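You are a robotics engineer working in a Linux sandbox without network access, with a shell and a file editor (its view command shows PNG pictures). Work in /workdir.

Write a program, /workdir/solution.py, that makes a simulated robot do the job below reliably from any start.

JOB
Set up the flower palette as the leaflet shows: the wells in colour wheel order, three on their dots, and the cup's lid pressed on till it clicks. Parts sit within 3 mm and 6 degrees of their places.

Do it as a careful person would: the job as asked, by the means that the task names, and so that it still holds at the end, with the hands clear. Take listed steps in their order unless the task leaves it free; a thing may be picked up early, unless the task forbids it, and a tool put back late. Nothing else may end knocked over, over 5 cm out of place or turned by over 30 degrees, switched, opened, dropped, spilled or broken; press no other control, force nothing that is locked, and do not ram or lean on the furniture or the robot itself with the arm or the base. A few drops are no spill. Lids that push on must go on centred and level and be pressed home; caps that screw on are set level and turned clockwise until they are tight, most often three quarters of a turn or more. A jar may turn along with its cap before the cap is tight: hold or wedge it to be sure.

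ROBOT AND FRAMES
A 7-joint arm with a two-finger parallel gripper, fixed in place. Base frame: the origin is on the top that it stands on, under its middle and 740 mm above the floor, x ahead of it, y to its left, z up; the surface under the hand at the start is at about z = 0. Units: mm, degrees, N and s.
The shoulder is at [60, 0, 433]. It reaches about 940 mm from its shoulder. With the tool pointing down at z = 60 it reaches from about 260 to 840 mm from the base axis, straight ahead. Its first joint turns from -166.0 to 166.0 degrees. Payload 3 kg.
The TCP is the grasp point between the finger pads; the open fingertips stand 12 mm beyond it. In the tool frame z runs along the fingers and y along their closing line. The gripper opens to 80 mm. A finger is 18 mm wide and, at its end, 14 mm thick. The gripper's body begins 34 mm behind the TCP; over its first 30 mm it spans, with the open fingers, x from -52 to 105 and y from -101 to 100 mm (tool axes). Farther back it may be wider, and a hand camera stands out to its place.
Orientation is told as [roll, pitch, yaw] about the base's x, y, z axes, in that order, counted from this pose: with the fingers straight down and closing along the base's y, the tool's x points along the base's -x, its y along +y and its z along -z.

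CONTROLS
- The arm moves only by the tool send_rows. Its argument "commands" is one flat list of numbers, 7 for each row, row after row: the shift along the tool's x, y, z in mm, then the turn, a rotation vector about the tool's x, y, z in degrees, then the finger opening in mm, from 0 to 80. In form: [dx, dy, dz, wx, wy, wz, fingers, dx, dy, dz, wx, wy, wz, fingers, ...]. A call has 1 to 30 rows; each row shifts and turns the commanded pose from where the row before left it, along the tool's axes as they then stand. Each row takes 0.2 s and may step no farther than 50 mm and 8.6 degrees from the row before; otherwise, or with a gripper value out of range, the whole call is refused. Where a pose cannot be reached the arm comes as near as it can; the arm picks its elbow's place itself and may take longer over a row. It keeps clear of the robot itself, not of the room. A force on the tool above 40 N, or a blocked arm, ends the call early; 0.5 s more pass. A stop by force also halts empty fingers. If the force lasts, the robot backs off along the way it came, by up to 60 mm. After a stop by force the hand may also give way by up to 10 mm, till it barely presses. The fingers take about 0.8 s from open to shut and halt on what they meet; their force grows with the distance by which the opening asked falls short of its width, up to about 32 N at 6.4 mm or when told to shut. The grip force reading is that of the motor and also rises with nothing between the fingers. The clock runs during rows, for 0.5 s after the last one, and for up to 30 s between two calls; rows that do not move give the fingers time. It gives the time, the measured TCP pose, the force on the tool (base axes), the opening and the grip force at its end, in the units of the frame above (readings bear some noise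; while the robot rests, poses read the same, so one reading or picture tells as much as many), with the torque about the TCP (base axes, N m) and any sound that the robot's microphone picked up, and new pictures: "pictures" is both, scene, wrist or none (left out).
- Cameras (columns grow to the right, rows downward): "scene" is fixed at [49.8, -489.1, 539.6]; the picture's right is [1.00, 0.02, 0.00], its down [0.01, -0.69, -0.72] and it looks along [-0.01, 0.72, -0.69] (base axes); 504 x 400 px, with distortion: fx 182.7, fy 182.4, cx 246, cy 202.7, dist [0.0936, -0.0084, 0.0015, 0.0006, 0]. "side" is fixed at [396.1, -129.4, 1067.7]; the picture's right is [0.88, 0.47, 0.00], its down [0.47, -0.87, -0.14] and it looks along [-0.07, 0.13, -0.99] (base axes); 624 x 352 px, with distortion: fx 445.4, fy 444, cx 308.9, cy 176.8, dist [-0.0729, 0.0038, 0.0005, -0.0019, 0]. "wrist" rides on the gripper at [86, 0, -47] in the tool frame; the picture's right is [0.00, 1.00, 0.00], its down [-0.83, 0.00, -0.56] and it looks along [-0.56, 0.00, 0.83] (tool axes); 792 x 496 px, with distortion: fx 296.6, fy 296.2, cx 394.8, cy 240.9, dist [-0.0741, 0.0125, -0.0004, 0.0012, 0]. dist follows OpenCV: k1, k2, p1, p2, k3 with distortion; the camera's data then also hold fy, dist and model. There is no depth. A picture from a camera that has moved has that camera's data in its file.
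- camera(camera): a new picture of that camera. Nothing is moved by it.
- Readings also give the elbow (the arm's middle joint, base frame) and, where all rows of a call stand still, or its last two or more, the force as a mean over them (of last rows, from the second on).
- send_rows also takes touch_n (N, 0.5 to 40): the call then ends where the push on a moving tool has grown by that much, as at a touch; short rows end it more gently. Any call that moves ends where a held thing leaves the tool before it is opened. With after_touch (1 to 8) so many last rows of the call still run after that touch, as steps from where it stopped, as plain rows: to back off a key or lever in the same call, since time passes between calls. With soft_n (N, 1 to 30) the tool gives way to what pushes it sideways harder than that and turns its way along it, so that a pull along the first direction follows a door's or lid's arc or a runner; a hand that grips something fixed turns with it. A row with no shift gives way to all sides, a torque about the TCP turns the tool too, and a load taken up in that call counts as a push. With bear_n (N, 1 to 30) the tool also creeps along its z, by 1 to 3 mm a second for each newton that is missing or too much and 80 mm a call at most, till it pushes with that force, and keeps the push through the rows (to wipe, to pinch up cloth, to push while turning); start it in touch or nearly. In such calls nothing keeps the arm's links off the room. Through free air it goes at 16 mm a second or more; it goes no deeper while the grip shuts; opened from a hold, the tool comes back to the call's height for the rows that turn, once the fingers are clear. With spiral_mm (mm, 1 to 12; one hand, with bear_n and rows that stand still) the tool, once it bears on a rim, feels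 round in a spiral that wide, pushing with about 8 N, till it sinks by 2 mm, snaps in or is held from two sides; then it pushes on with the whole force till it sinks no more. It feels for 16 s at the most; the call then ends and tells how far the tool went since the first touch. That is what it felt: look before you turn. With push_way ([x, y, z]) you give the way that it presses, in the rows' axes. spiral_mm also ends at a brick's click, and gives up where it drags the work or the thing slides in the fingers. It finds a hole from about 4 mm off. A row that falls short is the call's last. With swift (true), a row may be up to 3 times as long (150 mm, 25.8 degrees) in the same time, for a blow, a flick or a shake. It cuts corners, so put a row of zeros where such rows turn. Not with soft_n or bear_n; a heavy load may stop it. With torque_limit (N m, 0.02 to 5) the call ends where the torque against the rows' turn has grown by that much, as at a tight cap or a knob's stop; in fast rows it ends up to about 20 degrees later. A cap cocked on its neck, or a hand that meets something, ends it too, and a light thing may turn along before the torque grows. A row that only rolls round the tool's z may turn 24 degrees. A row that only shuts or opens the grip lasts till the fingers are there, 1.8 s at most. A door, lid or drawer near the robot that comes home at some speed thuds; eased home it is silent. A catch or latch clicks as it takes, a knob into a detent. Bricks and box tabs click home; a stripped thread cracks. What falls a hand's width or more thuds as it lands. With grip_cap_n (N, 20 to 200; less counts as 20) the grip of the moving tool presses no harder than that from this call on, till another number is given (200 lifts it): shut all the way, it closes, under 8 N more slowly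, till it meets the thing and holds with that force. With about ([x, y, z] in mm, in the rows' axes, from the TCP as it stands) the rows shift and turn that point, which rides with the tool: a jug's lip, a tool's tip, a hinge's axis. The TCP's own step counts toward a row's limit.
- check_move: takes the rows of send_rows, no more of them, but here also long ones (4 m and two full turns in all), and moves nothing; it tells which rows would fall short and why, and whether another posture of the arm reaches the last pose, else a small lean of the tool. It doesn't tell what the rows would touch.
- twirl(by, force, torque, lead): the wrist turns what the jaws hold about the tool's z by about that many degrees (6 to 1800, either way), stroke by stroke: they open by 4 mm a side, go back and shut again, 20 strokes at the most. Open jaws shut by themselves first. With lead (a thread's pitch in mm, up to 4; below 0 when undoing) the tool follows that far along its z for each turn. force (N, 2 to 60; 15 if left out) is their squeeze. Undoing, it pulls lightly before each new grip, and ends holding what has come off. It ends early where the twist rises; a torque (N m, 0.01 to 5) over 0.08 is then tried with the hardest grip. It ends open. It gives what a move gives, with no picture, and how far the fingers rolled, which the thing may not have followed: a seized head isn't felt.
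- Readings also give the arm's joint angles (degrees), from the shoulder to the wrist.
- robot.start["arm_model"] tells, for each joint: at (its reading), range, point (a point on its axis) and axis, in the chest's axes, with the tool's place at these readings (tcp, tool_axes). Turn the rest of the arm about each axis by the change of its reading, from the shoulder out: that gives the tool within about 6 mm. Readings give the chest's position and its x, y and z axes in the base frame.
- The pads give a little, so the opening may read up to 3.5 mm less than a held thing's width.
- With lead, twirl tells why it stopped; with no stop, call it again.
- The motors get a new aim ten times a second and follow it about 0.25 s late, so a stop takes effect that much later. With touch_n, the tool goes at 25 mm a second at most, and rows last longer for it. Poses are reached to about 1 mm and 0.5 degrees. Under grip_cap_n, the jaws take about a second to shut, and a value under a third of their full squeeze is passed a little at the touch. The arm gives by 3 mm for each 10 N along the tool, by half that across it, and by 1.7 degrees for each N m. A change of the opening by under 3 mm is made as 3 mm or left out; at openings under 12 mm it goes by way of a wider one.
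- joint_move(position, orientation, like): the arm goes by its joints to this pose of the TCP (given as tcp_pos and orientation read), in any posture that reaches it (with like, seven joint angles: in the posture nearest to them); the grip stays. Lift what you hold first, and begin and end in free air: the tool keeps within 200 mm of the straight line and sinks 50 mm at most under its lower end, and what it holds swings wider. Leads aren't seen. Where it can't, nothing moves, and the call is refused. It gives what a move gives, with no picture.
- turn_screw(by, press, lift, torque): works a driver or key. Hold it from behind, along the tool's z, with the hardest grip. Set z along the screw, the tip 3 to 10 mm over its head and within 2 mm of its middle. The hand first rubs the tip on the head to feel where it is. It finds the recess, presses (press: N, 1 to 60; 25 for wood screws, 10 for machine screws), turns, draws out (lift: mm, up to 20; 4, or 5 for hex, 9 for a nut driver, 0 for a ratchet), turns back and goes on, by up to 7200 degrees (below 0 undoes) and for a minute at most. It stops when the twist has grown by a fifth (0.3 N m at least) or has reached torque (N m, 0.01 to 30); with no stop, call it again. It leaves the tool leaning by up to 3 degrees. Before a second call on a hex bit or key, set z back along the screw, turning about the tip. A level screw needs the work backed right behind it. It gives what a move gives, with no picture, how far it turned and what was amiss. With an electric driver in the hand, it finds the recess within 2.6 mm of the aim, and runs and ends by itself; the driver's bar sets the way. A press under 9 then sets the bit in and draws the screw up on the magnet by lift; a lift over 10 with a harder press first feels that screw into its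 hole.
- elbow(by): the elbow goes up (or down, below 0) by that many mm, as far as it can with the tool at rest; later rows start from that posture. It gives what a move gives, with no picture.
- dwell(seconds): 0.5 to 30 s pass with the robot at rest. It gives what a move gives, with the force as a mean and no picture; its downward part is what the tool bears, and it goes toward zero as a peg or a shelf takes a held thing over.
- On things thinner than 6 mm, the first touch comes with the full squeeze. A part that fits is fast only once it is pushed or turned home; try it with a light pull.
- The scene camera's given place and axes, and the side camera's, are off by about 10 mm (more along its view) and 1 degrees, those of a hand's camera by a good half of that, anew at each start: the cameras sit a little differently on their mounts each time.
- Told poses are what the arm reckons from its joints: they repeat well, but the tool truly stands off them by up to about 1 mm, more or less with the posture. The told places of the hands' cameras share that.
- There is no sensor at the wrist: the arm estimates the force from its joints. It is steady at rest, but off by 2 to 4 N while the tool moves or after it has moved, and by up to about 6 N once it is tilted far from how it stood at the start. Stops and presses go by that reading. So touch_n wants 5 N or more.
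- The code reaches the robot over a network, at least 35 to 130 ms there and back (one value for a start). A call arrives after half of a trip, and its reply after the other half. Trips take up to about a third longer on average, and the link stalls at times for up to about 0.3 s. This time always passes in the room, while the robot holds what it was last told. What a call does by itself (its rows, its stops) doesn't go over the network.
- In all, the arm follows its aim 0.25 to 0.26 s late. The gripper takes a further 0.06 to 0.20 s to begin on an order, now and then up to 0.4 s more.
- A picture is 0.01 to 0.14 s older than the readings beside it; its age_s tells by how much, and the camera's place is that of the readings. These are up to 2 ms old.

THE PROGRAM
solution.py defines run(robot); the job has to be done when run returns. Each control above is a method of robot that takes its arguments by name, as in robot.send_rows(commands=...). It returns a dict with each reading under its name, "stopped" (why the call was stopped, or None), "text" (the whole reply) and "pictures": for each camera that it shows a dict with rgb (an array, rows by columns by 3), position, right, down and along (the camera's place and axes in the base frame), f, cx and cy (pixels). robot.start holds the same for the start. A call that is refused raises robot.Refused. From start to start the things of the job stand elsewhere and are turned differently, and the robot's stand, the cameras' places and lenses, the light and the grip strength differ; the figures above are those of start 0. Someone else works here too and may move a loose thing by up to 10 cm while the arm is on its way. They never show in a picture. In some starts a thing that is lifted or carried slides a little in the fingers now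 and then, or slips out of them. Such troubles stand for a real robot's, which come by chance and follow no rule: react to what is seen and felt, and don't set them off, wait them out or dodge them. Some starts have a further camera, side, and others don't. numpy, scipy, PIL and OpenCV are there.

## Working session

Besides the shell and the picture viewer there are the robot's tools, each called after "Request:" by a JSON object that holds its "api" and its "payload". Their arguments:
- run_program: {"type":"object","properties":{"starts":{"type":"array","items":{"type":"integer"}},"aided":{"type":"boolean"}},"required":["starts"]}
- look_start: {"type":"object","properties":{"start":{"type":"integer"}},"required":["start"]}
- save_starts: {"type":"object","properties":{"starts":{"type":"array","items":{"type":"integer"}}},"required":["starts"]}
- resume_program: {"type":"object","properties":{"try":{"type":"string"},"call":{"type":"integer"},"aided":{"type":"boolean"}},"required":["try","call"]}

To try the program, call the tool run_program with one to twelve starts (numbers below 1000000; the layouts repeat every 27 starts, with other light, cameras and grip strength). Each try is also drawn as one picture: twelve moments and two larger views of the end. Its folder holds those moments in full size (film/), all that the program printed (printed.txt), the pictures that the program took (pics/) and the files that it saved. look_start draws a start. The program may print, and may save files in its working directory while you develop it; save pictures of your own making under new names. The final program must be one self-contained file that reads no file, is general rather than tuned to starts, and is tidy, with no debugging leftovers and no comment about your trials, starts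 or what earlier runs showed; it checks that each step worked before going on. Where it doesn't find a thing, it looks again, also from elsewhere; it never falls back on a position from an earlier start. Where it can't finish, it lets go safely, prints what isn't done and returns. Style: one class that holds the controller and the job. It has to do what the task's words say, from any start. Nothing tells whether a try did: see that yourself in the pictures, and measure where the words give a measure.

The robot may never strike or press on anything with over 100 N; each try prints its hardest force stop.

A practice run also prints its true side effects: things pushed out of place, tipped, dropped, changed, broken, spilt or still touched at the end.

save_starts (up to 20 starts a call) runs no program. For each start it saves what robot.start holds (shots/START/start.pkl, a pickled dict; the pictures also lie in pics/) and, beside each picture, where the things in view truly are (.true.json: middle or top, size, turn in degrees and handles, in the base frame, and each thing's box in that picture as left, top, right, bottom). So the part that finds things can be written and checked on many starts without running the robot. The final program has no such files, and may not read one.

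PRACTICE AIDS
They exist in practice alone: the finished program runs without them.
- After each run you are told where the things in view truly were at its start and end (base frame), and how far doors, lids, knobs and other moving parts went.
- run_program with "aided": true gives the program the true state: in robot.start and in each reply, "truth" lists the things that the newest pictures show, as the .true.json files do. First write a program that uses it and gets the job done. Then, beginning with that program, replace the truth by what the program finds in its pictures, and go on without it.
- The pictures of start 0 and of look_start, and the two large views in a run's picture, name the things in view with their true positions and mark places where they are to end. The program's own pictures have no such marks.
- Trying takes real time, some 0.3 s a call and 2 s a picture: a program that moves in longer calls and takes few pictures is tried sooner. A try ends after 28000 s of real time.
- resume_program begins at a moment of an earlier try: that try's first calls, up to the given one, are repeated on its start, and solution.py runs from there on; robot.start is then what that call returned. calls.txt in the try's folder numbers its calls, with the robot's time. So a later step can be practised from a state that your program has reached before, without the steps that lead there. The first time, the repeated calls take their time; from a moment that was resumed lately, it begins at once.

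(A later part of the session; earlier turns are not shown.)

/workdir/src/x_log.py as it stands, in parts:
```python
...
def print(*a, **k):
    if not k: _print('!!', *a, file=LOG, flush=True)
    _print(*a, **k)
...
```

Request:
{"api": "run_program", "payload": {"starts": [200,201,202,203,204,205,206,207,208,209,210,211]}}

```text
start 200: the program ran to its end; ended at 504 s after 378 calls; force stops 0; side effects: none; picture: runs/040_start200/film.png
truly, at the start (base frame, mm): palette base middle [297.0, -126.0, 10.0], turned -130.0 degrees; yellow well middle [499.0, 74.0, 14.0], turned -147.0 degrees; amber well middle [0.0, -256.0, 14.0], turned -146.0 degrees; orange well middle [303.0, 162.0, 10.0], turned 126.0 degrees; red well middle [507.0, -39.0, 14.0], turned -136.0 degrees; rose well middle [551.0, 126.0, 14.0], turned -124.0 degrees; plum well middle [612.0, 66.0, 14.0], turned -137.0 degrees; violet well middle [-61.0, -298.0, 14.0], turned -136.0 degrees; ultramarine well middle [490.0, 187.0, 14.0], turned -138.0 degrees; sky blue well middle [446.0, 22.0, 14.0], turned -126.0 degrees; teal well middle [61.0, -214.0, 14.0], turned -150.0 degrees; green well middle [446.0, 129.0, 14.0], turned 81.0 degrees; lime well middle [559.0, 13.0, 14.0], turned -140.0 degrees; round mixing dish middle [117.0, -335.0, 17.0], turned 34.0 degrees; dipper cup middle [-3.0, -369.0, 27.0], turned 34.0 degrees; dipper lid middle [44.0, -437.0, 17.0], turned 34.0 degrees
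truly, at the end (base frame, mm): palette base middle [297.0, -126.0, 10.0], turned -130.0 degrees; yellow well middle [369.0, -186.0, 24.0], turned -130.0 degrees; amber well middle [329.0, -214.0, 24.0], turned -160.0 degrees; orange well middle [280.0, -219.0, 24.0], turned 170.0 degrees; red well middle [236.0, -198.0, 24.0], turned 140.0 degrees; rose well middle [208.0, -159.0, 24.0], turned 110.0 degrees; plum well middle [204.0, -110.0, 24.0], turned 80.0 degrees; violet well middle [224.0, -66.0, 24.0], turned 50.0 degrees; ultramarine well middle [264.0, -38.0, 24.0], turned 20.0 degrees; sky blue well middle [312.0, -33.0, 24.0], turned -10.0 degrees; teal well middle [357.0, -54.0, 24.0], turned -40.0 degrees; green well middle [385.0, -94.0, 24.0], turned -70.0 degrees; lime well middle [389.0, -142.0, 24.0], turned -100.0 degrees; round mixing dish middle [297.0, -126.0, 27.0], turned 84.0 degrees; dipper cup middle [298.0, -127.0, 41.0], turned 84.0 degrees; dipper lid middle [298.0, -127.0, 70.0], turned 144.0 degrees
A step didn't work: the lime well stands differently than it seemed.
The palette is set up.

start 201: the program ran to its end; ended at 643 s after 453 calls; force stops 0; side effects: none; picture: runs/040_start201/film.png
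truly, at the start (base frame, mm): palette base middle [361.0, -60.0, 10.0], turned -133.0 degrees; yellow well middle [569.0, 145.0, 14.0], turned -147.0 degrees; amber well middle [52.0, -223.0, 14.0], turned -128.0 degrees; orange well middle [483.0, 218.0, 14.0], turned 116.0 degrees; red well middle [578.0, 32.0, 14.0], turned -136.0 degrees; rose well middle [622.0, 197.0, 14.0], turned -124.0 degrees; plum well middle [682.0, 136.0, 14.0], turned -137.0 degrees; violet well middle [7.0, -281.0, 14.0], turned -118.0 degrees; ultramarine well middle [561.0, 258.0, 14.0], turned -138.0 degrees; sky blue well middle [517.0, 93.0, 14.0], turned -126.0 degrees; teal well middle [98.0, -164.0, 14.0], turned -132.0 degrees; green well middle [378.0, 216.0, 10.0], turned -13.0 degrees; lime well middle [630.0, 84.0, 14.0], turned -140.0 degrees; round mixing dish middle [188.0, -262.0, 17.0], turned 52.0 degrees; dipper cup middle [83.0, -331.0, 27.0], turned 52.0 degrees; dipper lid middle [149.0, -382.0, 17.0], turned 52.0 degrees
truly, at the end (base frame, mm): palette base middle [361.0, -60.0, 10.0], turned -133.0 degrees; yellow well middle [429.0, -123.0, 24.0], turned -133.0 degrees; amber well middle [388.0, -149.0, 24.0], turned -163.0 degrees; orange well middle [340.0, -150.0, 24.0], turned 167.0 degrees; red well middle [296.0, -129.0, 24.0], turned 137.0 degrees; rose well middle [271.0, -88.0, 24.0], turned 107.0 degrees; plum well middle [270.0, -38.0, 24.0], turned 77.0 degrees; violet well middle [293.0, 5.0, 24.0], turned 47.0 degrees; ultramarine well middle [333.0, 30.0, 24.0], turned 18.0 degrees; sky blue well middle [382.0, 32.0, 24.0], turned -12.0 degrees; teal well middle [425.0, 9.0, 24.0], turned -43.0 degrees; green well middle [450.0,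 -32.0, 24.0], turned -73.0 degrees; lime well middle [452.0, -80.0, 24.0], turned -103.0 degrees; round mixing dish middle [360.0, -59.0, 27.0], turned 99.0 degrees; dipper cup middle [360.0, -59.0, 41.0], turned 129.0 degrees; dipper lid middle [360.0, -59.0, 70.0], turned 99.0 degrees
A step didn't work: the fingers missed the yellow well.
A step didn't work: the yellow well was not where it had been.
A step didn't work: the orange well slipped out of the fingers.
A step didn't work: the orange well has slid in the fingers.
The palette is set up.

start 202: the program ran to its end; ended at 543 s after 403 calls; force stops 0; side effects: none; picture: runs/040_start202/film.png
truly, at the start (base frame, mm): palette base middle [404.0, -11.0, 10.0], turned -133.0 degrees; yellow well middle [605.0, 180.0, 14.0], turned -147.0 degrees; amber well middle [131.0, -152.0, 14.0], turned -146.0 degrees; orange well middle [496.0, 360.0, 10.0], turned -44.0 degrees; red well middle [613.0, 67.0, 14.0], turned -136.0 degrees; rose well middle [657.0, 232.0, 14.0], turned -124.0 degrees; plum well middle [718.0, 172.0, 14.0], turned -137.0 degrees; violet well middle [70.0, -193.0, 14.0], turned -136.0 degrees; ultramarine well middle [596.0, 293.0, 14.0], turned -138.0 degrees; sky blue well middle [552.0, 128.0, 14.0], turned -126.0 degrees; teal well middle [193.0, -111.0, 14.0], turned -150.0 degrees; green well middle [491.0, 189.0, 14.0], turned -127.0 degrees; lime well middle [665.0, 119.0, 14.0], turned -140.0 degrees; round mixing dish middle [248.0, -232.0, 17.0], turned 34.0 degrees; dipper cup middle [127.0, -264.0, 27.0], turned 34.0 degrees; dipper lid middle [174.0, -333.0, 17.0], turned 34.0 degrees
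truly, at the end (base frame, mm): palette base middle [404.0, -11.0, 10.0], turned -133.0 degrees; yellow well middle [471.0, -76.0, 24.0], turned -134.0 degrees; amber well middle [430.0, -101.0, 24.0], turned -163.0 degrees; orange well middle [382.0, -102.0, 24.0], turned 167.0 degrees; red well middle [339.0, -79.0, 24.0], turned 136.0 degrees; rose well middle [314.0, -38.0, 24.0], turned 107.0 degrees; plum well middle [312.0, 10.0, 24.0], turned 77.0 degrees; violet well middle [336.0, 53.0, 24.0], turned 47.0 degrees; ultramarine well middle [377.0, 78.0, 24.0], turned 17.0 degrees; sky blue well middle [426.0, 81.0, 24.0], turned -14.0 degrees; teal well middle [468.0, 57.0, 24.0], turned -44.0 degrees; green well middle [493.0, 16.0, 24.0], turned -74.0 degrees; lime well middle [494.0, -33.0, 24.0], turned -104.0 degrees; round mixing dish middle [404.0, -11.0, 27.0], turned 80.0 degrees; dipper cup middle [403.0, -11.0, 41.0], turned 111.0 degrees; dipper lid middle [403.0, -11.0, 70.0], turned 111.0 degrees
A step didn't work: the red well stands differently than it seemed.
The palette is set up.

start 203: the program ran to its end; ended at 555 s after 397 calls; force stops 0; side effects: none; picture: runs/040_start203/film.png
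truly, at the start (base frame, mm): palette base middle [302.0, 119.0, 10.0], turned -94.0 degrees; yellow well middle [300.0, 405.0, 14.0], turned -102.0 degrees; amber well middle [195.0, -225.0, 14.0], turned -76.0 degrees; orange well middle [119.0, 358.0, 10.0], turned -160.0 degrees; red well middle [386.0, 331.0, 14.0], turned -91.0 degrees; rose well middle [300.0, 479.0, 14.0], turned -79.0 degrees; plum well middle [386.0, 479.0, 14.0], turned -92.0 degrees; violet well middle [214.0, -297.0, 14.0], turned -66.0 degrees; ultramarine well middle [214.0, 479.0, 14.0], turned -93.0 degrees; sky blue well middle [300.0, 331.0, 14.0], turned -81.0 degrees; teal well middle [177.0, -153.0, 14.0], turned -80.0 degrees; green well middle [219.0, 360.0, 14.0], turned 126.0 degrees; lime well middle [386.0, 405.0, 14.0], turned -95.0 degrees; round mixing dish middle [309.0, -142.0, 17.0], turned 104.0 degrees; dipper cup middle [300.0, -266.0, 27.0], turned 104.0 degrees; dipper lid middle [380.0, -246.0, 17.0], turned 104.0 degrees
truly, at the end (base frame, mm): palette base middle [302.0, 119.0, 10.0], turned -94.0 degrees; yellow well middle [395.0, 112.0, 24.0], turned -94.0 degrees; amber well middle [379.0, 66.0, 24.0], turned -125.0 degrees; orange well middle [343.0, 35.0, 24.0], turned -154.0 degrees; red well middle [295.0, 26.0, 24.0], turned 176.0 degrees; rose well middle [249.0, 41.0, 24.0], turned 145.0 degrees; plum well middle [217.0, 78.0, 24.0], turned 116.0 degrees; violet well middle [208.0, 126.0, 24.0], turned 86.0 degrees; ultramarine well middle [224.0, 173.0, 24.0], turned 55.0 degrees; sky blue well middle [261.0, 204.0, 24.0], turned 26.0 degrees; teal well middle [309.0, 213.0, 24.0], turned -5.0 degrees; green well middle [355.0, 196.0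, 24.0], turned -34.0 degrees; lime well middle [386.0, 159.0, 24.0], turned -64.0 degrees; round mixing dish middle [303.0, 119.0, 27.0], turned 160.0 degrees; dipper cup middle [303.0, 120.0, 41.0], turned 162.0 degrees; dipper lid middle [303.0, 120.0, 70.0], turned -141.0 degrees
A step didn't work: the fingers missed the cup.
A step didn't work: the cup was not where it had been.
The palette is set up.

start 204: the program ran to its end; ended at 561 s after 412 calls; force stops 0; side effects: none; picture: runs/040_start204/film.png
truly, at the start (base frame, mm): palette base middle [292.0, -114.0, 10.0], turned -134.0 degrees; yellow well middle [499.0, 74.0, 14.0], turned -147.0 degrees; amber well middle [-7.0, -270.0, 14.0], turned -135.0 degrees; orange well middle [404.0, 212.0, 10.0], turned -139.0 degrees; red well middle [507.0, -39.0, 14.0], turned -136.0 degrees; rose well middle [551.0, 126.0, 14.0], turned -124.0 degrees; plum well middle [612.0, 66.0, 14.0], turned -137.0 degrees; violet well middle [-60.0, -323.0, 14.0], turned -125.0 degrees; ultramarine well middle [490.0, 187.0, 14.0], turned -138.0 degrees; sky blue well middle [446.0, 22.0, 14.0], turned -126.0 degrees; teal well middle [45.0, -218.0, 14.0], turned -139.0 degrees; green well middle [448.0, 137.0, 14.0], turned -97.0 degrees; lime well middle [559.0, 13.0, 14.0], turned -140.0 degrees; round mixing dish middle [122.0, -327.0, 17.0], turned 45.0 degrees; dipper cup middle [10.0, -381.0, 27.0], turned 45.0 degrees; dipper lid middle [69.0, -440.0, 17.0], turned 45.0 degrees
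truly, at the end (base frame, mm): palette base middle [306.0, -115.0, 10.0], turned -134.0 degrees; yellow well middle [372.0, -180.0, 24.0], turned -135.0 degrees; amber well middle [331.0, -205.0, 24.0], turned -164.0 degrees; orange well middle [283.0, -206.0, 24.0], turned 166.0 degrees; red well middle [240.0, -182.0, 24.0], turned 135.0 degrees; rose well middle [215.0, -141.0, 24.0], turned 105.0 degrees; plum well middle [214.0, -92.0, 24.0], turned 76.0 degrees; violet well middle [239.0, -49.0, 24.0], turned 45.0 degrees; ultramarine well middle [281.0, -25.0, 24.0], turned 16.0 degrees; sky blue well middle [329.0, -25.0, 24.0], turned -14.0 degrees; teal well middle [371.0, -48.0, 24.0], turned -44.0 degrees; green well middle [396.0, -90.0, 24.0], turned -75.0 degrees; lime well middle [396.0, -138.0, 24.0], turned -104.0 degrees; round mixing dish middle [306.0, -115.0, 27.0], turned 90.0 degrees; dipper cup middle [305.0, -116.0, 41.0], turned 120.0 degrees; dipper lid middle [305.0, -116.0, 70.0], turned -180.0 degrees
A step didn't work: the sky blue well was not where it had been.
The palette is set up.

start 205: the program ran to its end; ended at 560 s after 418 calls; force stops 0; side effects: none; picture: runs/040_start205/film.png
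truly, at the start (base frame, mm): palette base middle [365.0, -67.0, 10.0], turned -137.0 degrees; yellow well middle [569.0, 145.0, 14.0], turned -147.0 degrees; amber well middle [66.0, -205.0, 14.0], turned -130.0 degrees; orange well middle [508.0, 206.0, 14.0], turned -123.0 degrees; red well middle [578.0, 32.0, 14.0], turned -136.0 degrees; rose well middle [622.0, 197.0, 14.0], turned -124.0 degrees; plum well middle [682.0, 136.0, 14.0], turned -137.0 degrees; violet well middle [19.0, -261.0, 14.0], turned -120.0 degrees; ultramarine well middle [561.0, 258.0, 14.0], turned -138.0 degrees; sky blue well middle [517.0, 93.0, 14.0], turned -126.0 degrees; teal well middle [114.0, -148.0, 14.0], turned -134.0 degrees; green well middle [389.0, 236.0, 10.0], turned -128.0 degrees; lime well middle [630.0, 84.0, 14.0], turned -140.0 degrees; round mixing dish middle [200.0, -249.0, 17.0], turned 50.0 degrees; dipper cup middle [94.0, -314.0, 27.0], turned 50.0 degrees; dipper lid middle [157.0, -367.0, 17.0], turned 50.0 degrees
truly, at the end (base frame, mm): palette base middle [365.0, -67.0, 10.0], turned -137.0 degrees; yellow well middle [429.0, -135.0, 24.0], turned -138.0 degrees; amber well middle [385.0, -158.0, 24.0], turned -168.0 degrees; orange well middle [337.0, -156.0, 24.0], turned 163.0 degrees; red well middle [296.0, -131.0, 24.0], turned 133.0 degrees; rose well middle [274.0, -89.0, 24.0], turned 103.0 degrees; plum well middle [275.0, -40.0, 24.0], turned 73.0 degrees; violet well middle [300.0, 2.0, 24.0], turned 43.0 degrees; ultramarine well middle [344.0, 24.0, 24.0], turned 13.0 degrees; sky blue well middle [392.0, 23.0, 24.0], turned -17.0 degrees; teal well middle [433.0, -3.0, 24.0], turned -47.0 degrees; green well middle [456.0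, -46.0, 24.0], turned -77.0 degrees; lime well middle [454.0, -94.0, 24.0], turned -107.0 degrees; round mixing dish middle [365.0, -67.0, 27.0], turned 93.0 degrees; dipper cup middle [365.0, -66.0, 41.0], turned 123.0 degrees; dipper lid middle [365.0, -66.0, 70.0], turned 93.0 degrees
A step didn't work: the orange well stands differently than it seemed.
The palette is set up.

start 206: the program ran to its end; ended at 584 s after 408 calls; force stops 0; side effects: none; picture: runs/040_start206/film.png
truly, at the start (base frame, mm): palette base middle [280.0, -126.0, 10.0], turned -134.0 degrees; yellow well middle [499.0, 74.0, 14.0], turned -147.0 degrees; amber well middle [-12.0, -298.0, 14.0], turned -123.0 degrees; orange well middle [405.0, 237.0, 10.0], turned 123.0 degrees; red well middle [507.0, -39.0, 14.0], turned -136.0 degrees; rose well middle [551.0, 126.0, 14.0], turned -124.0 degrees; plum well middle [612.0, 66.0, 14.0], turned -137.0 degrees; violet well middle [-51.0, -360.0, 14.0], turned -113.0 degrees; ultramarine well middle [490.0, 187.0, 14.0], turned -138.0 degrees; sky blue well middle [446.0, 22.0, 14.0], turned -126.0 degrees; teal well middle [28.0, -235.0, 14.0], turned -127.0 degrees; green well middle [310.0, 159.0, 10.0], turned 131.0 degrees; lime well middle [559.0, 13.0, 14.0], turned -140.0 degrees; round mixing dish middle [127.0, -325.0, 17.0], turned 57.0 degrees; dipper cup middle [29.0, -402.0, 27.0], turned 57.0 degrees; dipper lid middle [99.0, -447.0, 17.0], turned 57.0 degrees
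truly, at the end (base frame, mm): palette base middle [297.0, -141.0, 10.0], turned -134.0 degrees; yellow well middle [363.0, -207.0, 24.0], turned -135.0 degrees; amber well middle [322.0, -231.0, 24.0], turned -165.0 degrees; orange well middle [273.0, -233.0, 24.0], turned 165.0 degrees; red well middle [231.0, -209.0, 24.0], turned 136.0 degrees; rose well middle [206.0, -167.0, 24.0], turned 106.0 degrees; plum well middle [205.0, -118.0, 24.0], turned 75.0 degrees; violet well middle [230.0, -75.0, 24.0], turned 46.0 degrees; ultramarine well middle [272.0, -51.0, 24.0], turned 16.0 degrees; sky blue well middle [320.0, -50.0, 24.0], turned -14.0 degrees; teal well middle [362.0, -74.0, 24.0], turned -45.0 degrees; green well middle [387.0, -115.0, 24.0], turned -75.0 degrees; lime well middle [387.0, -164.0, 24.0], turned -105.0 degrees; round mixing dish middle [297.0, -142.0, 27.0], turned 103.0 degrees; dipper cup middle [297.0, -143.0, 41.0], turned 103.0 degrees; dipper lid middle [297.0, -143.0, 70.0], turned -167.0 degrees
A step didn't work: the sky blue well stands differently than it seemed.
The palette is set up.

start 207: the program ran to its end; ended at 574 s after 405 calls; force stops 0; side effects: none; picture: runs/040_start207/film.png
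truly, at the start (base frame, mm): palette base middle [290.0, 122.0, 10.0], turned -86.0 degrees; yellow well middle [300.0, 405.0, 14.0], turned -102.0 degrees; amber well middle [176.0, -208.0, 14.0], turned -81.0 degrees; orange well middle [214.0, 405.0, 14.0], turned -78.0 degrees; red well middle [386.0, 331.0, 14.0], turned -91.0 degrees; rose well middle [300.0, 479.0, 14.0], turned -79.0 degrees; plum well middle [386.0, 479.0, 14.0], turned -92.0 degrees; violet well middle [187.0, -281.0, 14.0], turned -71.0 degrees; ultramarine well middle [214.0, 479.0, 14.0], turned -93.0 degrees; sky blue well middle [300.0, 331.0, 14.0], turned -81.0 degrees; teal well middle [165.0, -135.0, 14.0], turned -85.0 degrees; green well middle [214.0, 331.0, 14.0], turned -82.0 degrees; lime well middle [386.0, 405.0, 14.0], turned -95.0 degrees; round mixing dish middle [298.0, -137.0, 17.0], turned 99.0 degrees; dipper cup middle [276.0, -260.0, 27.0], turned 99.0 degrees; dipper lid middle [358.0, -248.0, 17.0], turned 99.0 degrees
truly, at the end (base frame, mm): palette base middle [303.0, 123.0, 10.0], turned -87.0 degrees; yellow well middle [397.0, 127.0, 24.0], turned -87.0 degrees; amber well middle [387.0, 80.0, 24.0], turned -117.0 degrees; orange well middle [355.0, 45.0, 24.0], turned -147.0 degrees; red well middle [308.0, 30.0, 24.0], turned -177.0 degrees; rose well middle [261.0, 39.0, 24.0], turned 153.0 degrees; plum well middle [224.0, 72.0, 24.0], turned 123.0 degrees; violet well middle [209.0, 117.0, 24.0], turned 93.0 degrees; ultramarine well middle [220.0, 166.0, 24.0], turned 63.0 degrees; sky blue well middle [252.0, 201.0, 24.0], turned 33.0 degrees; teal well middle [299.0, 217.0, 24.0], turned 3.0 degrees; green well middle [346.0, 207.0,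 24.0], turned -27.0 degrees; lime well middle [381.0, 174.0, 24.0], turned -57.0 degrees; round mixing dish middle [304.0, 123.0, 27.0], turned 162.0 degrees; dipper cup middle [305.0, 123.0, 41.0], turned 161.0 degrees; dipper lid middle [305.0, 123.0, 70.0], turned -139.0 degrees
A step didn't work: the lime well slipped out of the fingers.
The palette is set up.

start 208: the program ran to its end; ended at 575 s after 407 calls; force stops 0; side effects: none; picture: runs/040_start208/film.png
truly, at the start (base frame, mm): palette base middle [220.0, -194.0, 10.0], turned -133.0 degrees; yellow well middle [428.0, 3.0, 14.0], turned -147.0 degrees; amber well middle [-84.0, -325.0, 14.0], turned -131.0 degrees; orange well middle [277.0, 147.0, 10.0], turned -81.0 degrees; red well middle [436.0, -110.0, 14.0], turned -136.0 degrees; rose well middle [480.0, 56.0, 14.0], turned -124.0 degrees; plum well middle [541.0, -5.0, 14.0], turned -137.0 degrees; violet well middle [-132.0, -381.0, 14.0], turned -121.0 degrees; ultramarine well middle [419.0, 117.0, 14.0], turned -138.0 degrees; sky blue well middle [375.0, -49.0, 14.0], turned -126.0 degrees; teal well middle [-35.0, -269.0, 14.0], turned -135.0 degrees; green well middle [315.0, 12.0, 14.0], turned -127.0 degrees; lime well middle [489.0, -57.0, 14.0], turned -140.0 degrees; round mixing dish middle [50.0, -371.0, 17.0], turned 49.0 degrees; dipper cup middle [-58.0, -434.0, 27.0], turned 49.0 degrees; dipper lid middle [5.0, -488.0, 17.0], turned 49.0 degrees
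truly, at the end (base frame, mm): palette base middle [236.0, -220.0, 10.0], turned -134.0 degrees; yellow well middle [303.0, -285.0, 24.0], turned -134.0 degrees; amber well middle [262.0, -309.0, 24.0], turned -165.0 degrees; orange well middle [214.0, -311.0, 24.0], turned 166.0 degrees; red well middle [172.0, -287.0, 24.0], turned 136.0 degrees; rose well middle [146.0, -246.0, 24.0], turned 106.0 degrees; plum well middle [145.0, -198.0, 24.0], turned 76.0 degrees; violet well middle [168.0, -155.0, 24.0], turned 46.0 degrees; ultramarine well middle [210.0, -130.0, 24.0], turned 17.0 degrees; sky blue well middle [258.0, -128.0, 24.0], turned -14.0 degrees; teal well middle [302.0, -151.0, 24.0], turned -43.0 degrees; green well middle [327.0, -193.0, 24.0], turned -74.0 degrees; lime well middle [327.0, -242.0, 24.0], turned -104.0 degrees; round mixing dish middle [236.0, -220.0, 27.0], turned 95.0 degrees; dipper cup middle [237.0, -220.0, 41.0], turned 95.0 degrees; dipper lid middle [237.0, -220.0, 70.0], turned 156.0 degrees
The palette is set up.

start 209: the program ran to its end; ended at 522 s after 385 calls; force stops 0; side effects: none; picture: runs/040_start209/film.png
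truly, at the start (base frame, mm): palette base middle [389.0, -7.0, 10.0], turned -135.0 degrees; yellow well middle [614.0, 175.0, 14.0], turned -146.0 degrees; amber well middle [141.0, -162.0, 14.0], turned -135.0 degrees; orange well middle [551.0, 234.0, 14.0], turned -122.0 degrees; red well middle [624.0, 62.0, 14.0], turned -135.0 degrees; rose well middle [665.0, 228.0, 14.0], turned -123.0 degrees; plum well middle [727.0, 168.0, 14.0], turned -136.0 degrees; violet well middle [88.0, -214.0, 14.0], turned -125.0 degrees; ultramarine well middle [603.0, 287.0, 14.0], turned -137.0 degrees; sky blue well middle [562.0, 121.0, 14.0], turned -125.0 degrees; teal well middle [193.0, -110.0, 14.0], turned -139.0 degrees; green well middle [501.0, 327.0, 10.0], turned 53.0 degrees; lime well middle [676.0, 115.0, 14.0], turned -139.0 degrees; round mixing dish middle [270.0, -218.0, 17.0], turned 45.0 degrees; dipper cup middle [158.0, -273.0, 27.0], turned 45.0 degrees; dipper lid middle [217.0, -332.0, 17.0], turned 45.0 degrees
truly, at the end (base frame, mm): palette base middle [389.0, -7.0, 10.0], turned -135.0 degrees; yellow well middle [456.0, -73.0, 24.0], turned -135.0 degrees; amber well middle [414.0, -98.0, 24.0], turned -165.0 degrees; orange well middle [365.0, -97.0, 24.0], turned 166.0 degrees; red well middle [323.0, -73.0, 24.0], turned 136.0 degrees; rose well middle [298.0, -31.0, 24.0], turned 105.0 degrees; plum well middle [299.0, 17.0, 24.0], turned 75.0 degrees; violet well middle [322.0, 59.0, 24.0], turned 45.0 degrees; ultramarine well middle [364.0, 83.0, 24.0], turned 15.0 degrees; sky blue well middle [414.0, 84.0, 24.0], turned -15.0 degrees; teal well middle [455.0, 59.0, 24.0], turned -44.0 degrees; green well middle [479.0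, 17.0, 24.0], turned -75.0 degrees; lime well middle [479.0, -31.0, 24.0], turned -104.0 degrees; round mixing dish middle [389.0, -6.0, 27.0], turned 90.0 degrees; dipper cup middle [390.0, -6.0, 41.0], turned 120.0 degrees; dipper lid middle [390.0, -6.0, 70.0], turned 88.0 degrees
The palette is set up.

start 210: the program ran to its end; ended at 631 s after 464 calls; force stops 0; side effects: none; picture: runs/040_start210/film.png
truly, at the start (base frame, mm): palette base middle [291.0, 320.0, 10.0], turned -95.0 degrees; yellow well middle [300.0, 605.0, 14.0], turned -102.0 degrees; amber well middle [181.0, 3.0, 14.0], turned -89.0 degrees; orange well middle [214.0, 567.0, 14.0], turned -1.0 degrees; red well middle [386.0, 531.0, 14.0], turned -91.0 degrees; rose well middle [300.0, 679.0, 14.0], turned -79.0 degrees; plum well middle [386.0, 679.0, 14.0], turned -92.0 degrees; violet well middle [183.0, -71.0, 14.0], turned -79.0 degrees; ultramarine well middle [214.0, 679.0, 14.0], turned -93.0 degrees; sky blue well middle [300.0, 531.0, 14.0], turned -81.0 degrees; teal well middle [179.0, 77.0, 14.0], turned -93.0 degrees; green well middle [95.0, 575.0, 10.0], turned -93.0 degrees; lime well middle [386.0, 605.0, 14.0], turned -95.0 degrees; round mixing dish middle [311.0, 58.0, 17.0], turned 91.0 degrees; dipper cup middle [274.0, -61.0, 27.0], turned 91.0 degrees; dipper lid middle [357.0, -59.0, 17.0], turned 91.0 degrees
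truly, at the end (base frame, mm): palette base middle [291.0, 320.0, 10.0], turned -95.0 degrees; yellow well middle [384.0, 312.0, 24.0], turned -95.0 degrees; amber well middle [367.0, 266.0, 24.0], turned -125.0 degrees; orange well middle [330.0, 234.0, 24.0], turned -156.0 degrees; red well middle [282.0, 227.0, 24.0], turned 175.0 degrees; rose well middle [237.0, 244.0, 24.0], turned 145.0 degrees; plum well middle [204.0, 281.0, 24.0], turned 115.0 degrees; violet well middle [198.0, 329.0, 24.0], turned 85.0 degrees; ultramarine well middle [213.0, 375.0, 24.0], turned 55.0 degrees; sky blue well middle [252.0, 406.0, 24.0], turned 25.0 degrees; teal well middle [299.0, 415.0, 24.0], turned -5.0 degrees; green well middle [345.0, 397.0, 24.0], turned -36.0 degrees; lime well middle [375.0, 360.0, 24.0], turned -65.0 degrees; round mixing dish middle [291.0, 321.0, 27.0], turned 146.0 degrees; dipper cup middle [291.0, 321.0, 41.0], turned 175.0 degrees; dipper lid middle [291.0, 321.0, 70.0], turned 146.0 degrees
The palette is set up.

start 211: the program ran to its end; ended at 543 s after 398 calls; force stops 0; side effects: none; picture: runs/040_start211/film.png
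truly, at the start (base frame, mm): palette base middle [322.0, -78.0, 10.0], turned -136.0 degrees; yellow well middle [534.0, 109.0, 14.0], turned -147.0 degrees; amber well middle [24.0, -248.0, 14.0], turned -132.0 degrees; orange well middle [427.0, 130.0, 14.0], turned 6.0 degrees; red well middle [542.0, -4.0, 14.0], turned -136.0 degrees; rose well middle [586.0, 162.0, 14.0], turned -124.0 degrees; plum well middle [647.0, 101.0, 14.0], turned -137.0 degrees; violet well middle [-25.0, -303.0, 14.0], turned -122.0 degrees; ultramarine well middle [525.0, 223.0, 14.0], turned -138.0 degrees; sky blue well middle [482.0, 57.0, 14.0], turned -126.0 degrees; teal well middle [74.0, -193.0, 14.0], turned -136.0 degrees; green well middle [333.0, 189.0, 10.0], turned 109.0 degrees; lime well middle [595.0, 49.0, 14.0], turned -140.0 degrees; round mixing dish middle [156.0, -297.0, 17.0], turned 48.0 degrees; dipper cup middle [48.0, -358.0, 27.0], turned 48.0 degrees; dipper lid middle [109.0, -414.0, 17.0], turned 48.0 degrees
truly, at the end (base frame, mm): palette base middle [322.0, -78.0, 10.0], turned -136.0 degrees; yellow well middle [387.0, -145.0, 24.0], turned -136.0 degrees; amber well middle [344.0, -168.0, 24.0], turned -166.0 degrees; orange well middle [295.0, -169.0, 24.0], turned 164.0 degrees; red well middle [254.0, -143.0, 24.0], turned 133.0 degrees; rose well middle [231.0, -99.0, 24.0], turned 103.0 degrees; plum well middle [232.0, -52.0, 24.0], turned 74.0 degrees; violet well middle [257.0, -10.0, 24.0], turned 44.0 degrees; ultramarine well middle [300.0, 13.0, 24.0], turned 14.0 degrees; sky blue well middle [348.0, 12.0, 24.0], turned -16.0 degrees; teal well middle [390.0, -13.0, 24.0], turned -46.0 degrees; green well middle [414.0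, -55.0, 24.0], turned -76.0 degrees; lime well middle [412.0, -104.0, 24.0], turned -106.0 degrees; round mixing dish middle [322.0, -78.0, 27.0], turned 92.0 degrees; dipper cup middle [322.0, -78.0, 41.0], turned 122.0 degrees; dipper lid middle [322.0, -78.0, 70.0], turned -31.0 degrees
A step didn't work: the plum well stands differently than it seemed.
The palette is set up.
```

```bash
cd /workdir && ls runs/040_start200 runs/040_start200/film | head -40; cat runs/040_start201/printed.txt; grep -il "truly" -r runs/040_start200 | head; grep -c snap runs/040_start2*/calls.txt; tail -8 runs/040_start200/calls.txt | cut -c1-250
```

```text
runs/040_start200:
calls.txt
film
film.png
pics
printed.txt
solution.py

runs/040_start200/film:
00_0s.png
01_25s.png
02_53s.png
03_74s.png
04_99s.png
05_124s.png
06_169s.png
07_212s.png
08_263s.png
09_328s.png
10_428s.png
11_504s.png
A step didn't work: the fingers missed the yellow well.
A step didn't work: the yellow well was not where it had been.
A step didn't work: the orange well slipped out of the fingers.
A step didn't work: the orange well has slid in the fingers.
The palette is set up.
runs/040_start200/calls.txt:0
runs/040_start201/calls.txt:0
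runs/040_start202/calls.txt:0
runs/040_start203/calls.txt:0
runs/040_start204/calls.txt:0
runs/040_start205/calls.txt:0
runs/040_start206/calls.txt:0
runs/040_start207/calls.txt:0
runs/040_start208/calls.txt:0
runs/040_start209/calls.txt:0
runs/040_start210/calls.txt:0
runs/040_start211/calls.txt:0
371 492.3 s send_rows
372 494.9 s send_rows
373 497.0 s send_rows
374 498.1 s send_rows
375 499.9 s send_rows
376 500.6 s send_rows
377 503.3 s joint_move
378 504.1 s send_rows
```

View /workdir/runs/040_start201/film.png

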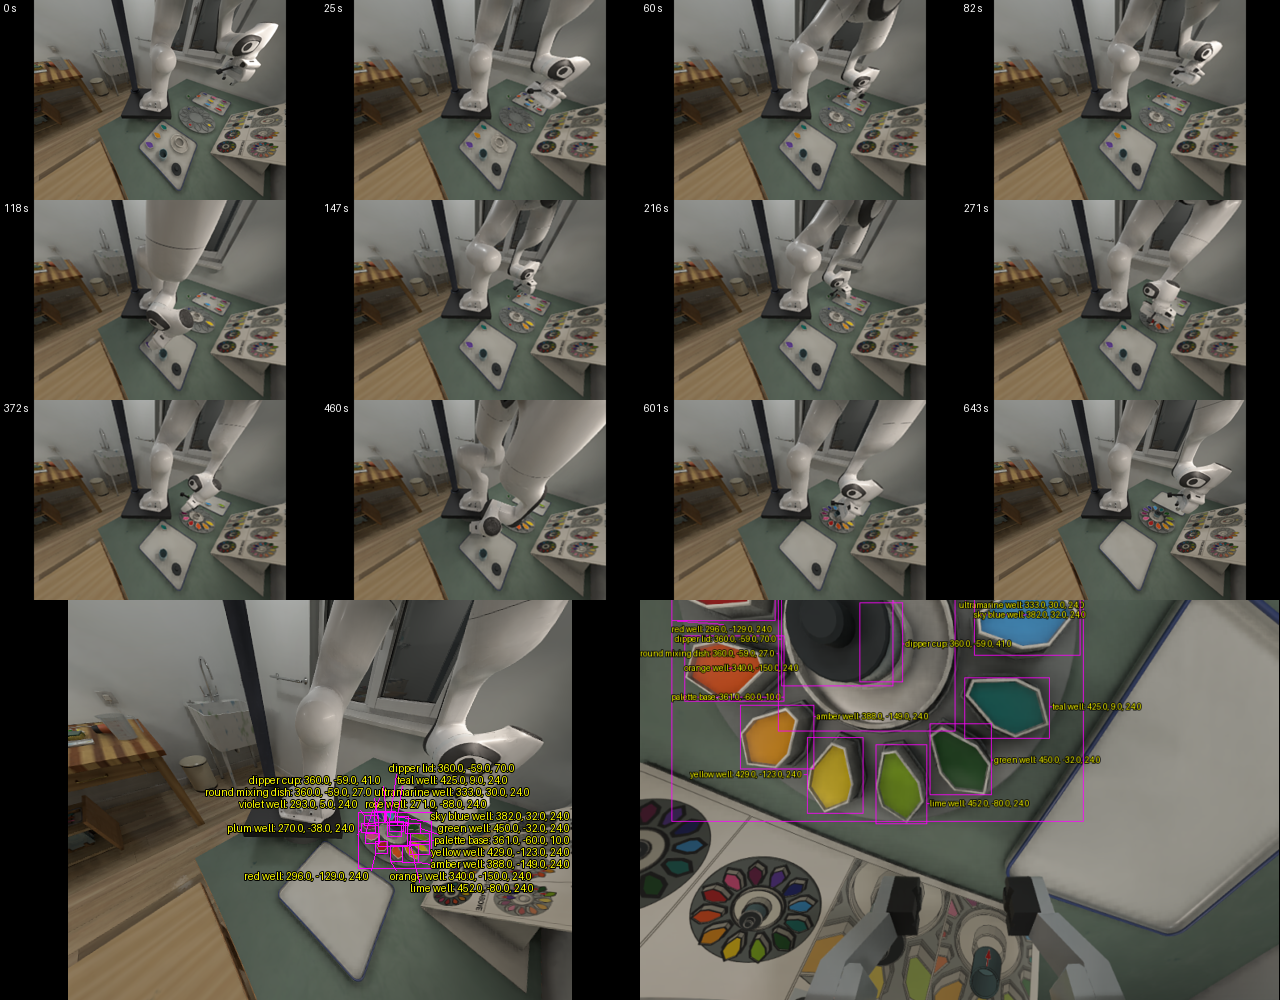

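View /workdir/runs/040_start207/film.png

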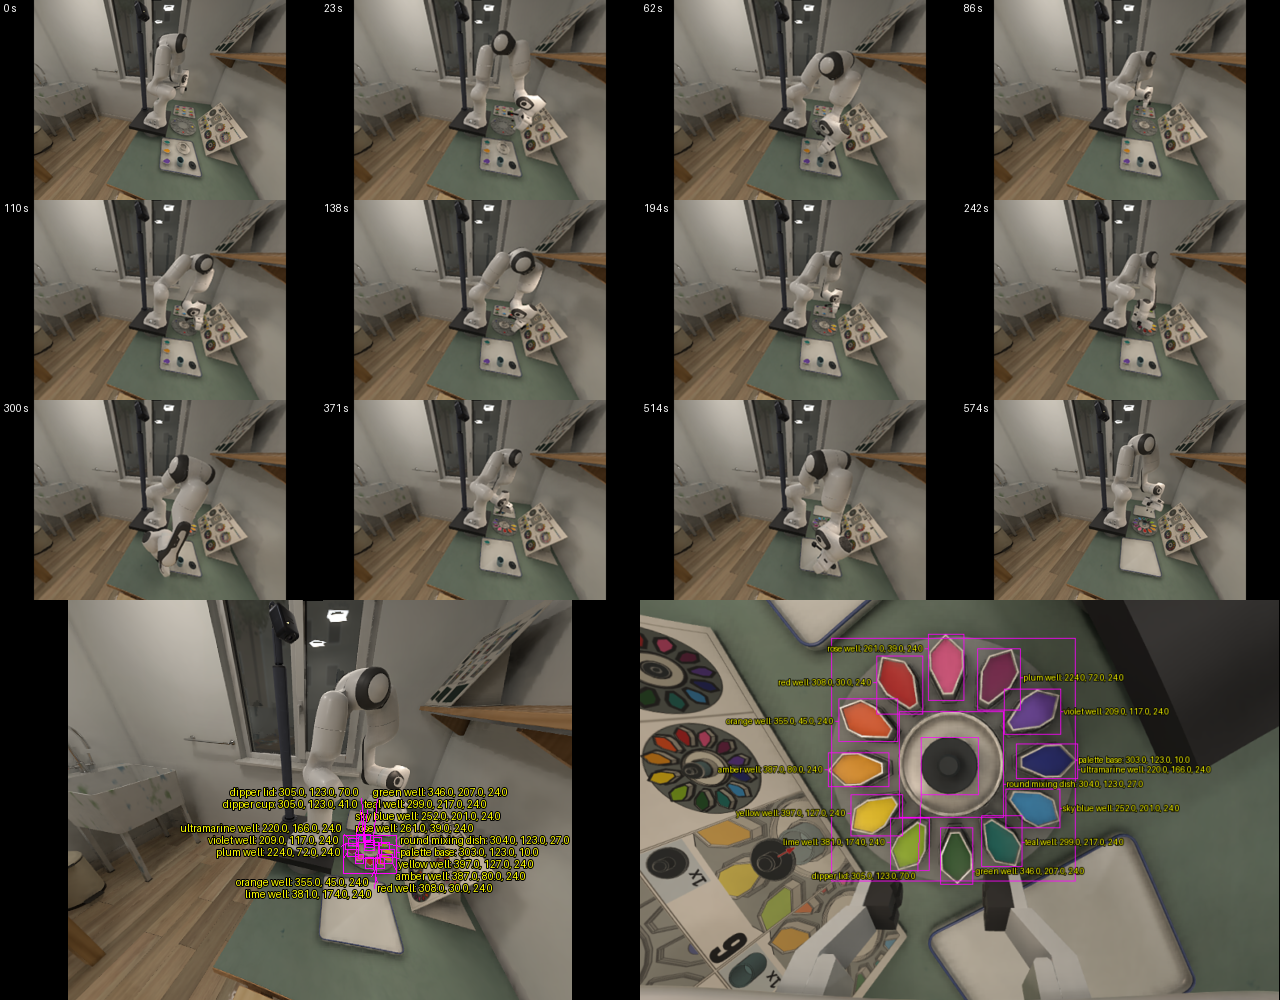

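```bash
cd /workdir && cat > endcheck.py <<'E'
"""dev only: rows = start; palette x y yaw; 12 x (x y yaw); dish x y; cup x y; lid x y (heights were read off: 24/27/41/70)"""
import sys, numpy as np
for line in sys.stdin:
    v=[float(t) for t in line.replace(',',' ').split()]
    if not v: continue
    s,px,py,pa=v[:4]; w=np.array(v[4:40]).reshape(12,3); c=np.array(v[40:46]).reshape(3,2)
    a=np.radians(pa+90-30*np.arange(12))
    d=np.hypot(w[:,0]-px-94*np.cos(a),w[:,1]-py-94*np.sin(a)); t=np.abs((w[:,2]-pa+30*np.arange(12)+180)%360-180)
    print(int(s),'wells max %.1f mm %.0f deg'%(d.max(),t.max()),'dish/cup/lid',np.round(np.hypot(*(c-(px,py)).T),1))
E
python3 endcheck.py <<'E'
200 297 -126 -130 369 -186 -130 329 -214 -160 280 -219 170 236 -198 140 208 -159 110 204 -110 80 224 -66 50 264 -38 20 312 -33 -10 357 -54 -40 385 -94 -70 389 -142 -100 297 -126 298 -127 298 -127
201 361 -60 -133 429 -123 -133 388 -149 -163 340 -150 167 296 -129 137 271 -88 107 270 -38 77 293 5 47 333 30 18 382 32 -12 425 9 -43 450 -32 -73 452 -80 -103 360 -59 360 -59 360 -59
202 404 -11 -133 471 -76 -134 430 -101 -163 382 -102 167 339 -79 136 314 -38 107 312 10 77 336 53 47 377 78 17 426 81 -14 468 57 -44 493 16 -74 494 -33 -104 404 -11 403 -11 403 -11
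203 302 119 -94 395 112 -94 379 66 -125 343 35 -154 295 26 176 249 41 145 217 78 116 208 126 86 224 173 55 261 204 26 309 213 -5 355 196 -34 386 159 -64 303 119 303 120 303 120
204 306 -115 -134 372 -180 -135 331 -205 -164 283 -206 166 240 -182 135 215 -141 105 214 -92 76 239 -49 45 281 -25 16 329 -25 -14 371 -48 -44 396 -90 -75 396 -138 -104 306 -115 305 -116 305 -116
205 365 -67 -137 429 -135 -138 385 -158 -168 337 -156 163 296 -131 133 274 -89 103 275 -40 73 300 2 43 344 24 13 392 23 -17 433 -3 -47 456 -46 -77 454 -94 -107 365 -67 365 -66 365 -66
206 297 -141 -134 363 -207 -135 322 -231 -165 273 -233 165 231 -209 136 206 -167 106 205 -118 75 230 -75 46 272 -51 16 320 -50 -14 362 -74 -45 387 -115 -75 387 -164 -105 297 -142 297 -143 297 -143
207 303 123 -87 397 127 -87 387 80 -117 355 45 -147 308 30 -177 261 39 153 224 72 123 209 117 93 220 166 63 252 201 33 299 217 3 346 207 -27 381 174 -57 304 123 305 123 305 123
208 236 -220 -134 303 -285 -134 262 -309 -165 214 -311 166 172 -287 136 146 -246 106 145 -198 76 168 -155 46 210 -130 17 258 -128 -14 302 -151 -43 327 -193 -74 327 -242 -104 236 -220 237 -220 237 -220
209 389 -7 -135 456 -73 -135 414 -98 -165 365 -97 166 323 -73 136 298 -31 105 299 17 75 322 59 45 364 83 15 414 84 -15 455 59 -44 479 17 -75 479 -31 -104 389 -6 390 -6 390 -6
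210 291 320 -95 384 312 -95 367 266 -125 330 234 -156 282 227 175 237 244 145 204 281 115 198 329 85 213 375 55 252 406 25 299 415 -5 345 397 -36 375 360 -65 291 321 291 321 291 321
211 322 -78 -136 387 -145 -136 344 -168 -166 295 -169 164 254 -143 133 231 -99 103 232 -52 74 257 -10 44 300 13 14 348 12 -16 390 -13 -46 414 -55 -76 412 -104 -106 322 -78 322 -78 322 -78
E
```

```text
200 wells max 1.4 mm 0 deg dish/cup/lid [0.  1.4 1.4]
201 wells max 1.6 mm 1 deg dish/cup/lid [1.4 1.4 1.4]
202 wells max 2.0 mm 1 deg dish/cup/lid [0. 1. 1.]
203 wells max 1.4 mm 1 deg dish/cup/lid [1.  1.4 1.4]
204 wells max 1.6 mm 1 deg dish/cup/lid [0.  1.4 1.4]
205 wells max 1.3 mm 1 deg dish/cup/lid [0. 1. 1.]
206 wells max 1.8 mm 1 deg dish/cup/lid [1. 2. 2.]
207 wells max 1.2 mm 0 deg dish/cup/lid [1. 2. 2.]
208 wells max 1.6 mm 1 deg dish/cup/lid [0. 1. 1.]
209 wells max 1.0 mm 1 deg dish/cup/lid [1.  1.4 1.4]
210 wells max 1.9 mm 1 deg dish/cup/lid [1. 1. 1.]
211 wells max 1.8 mm 1 deg dish/cup/lid [0. 0. 0.]
```

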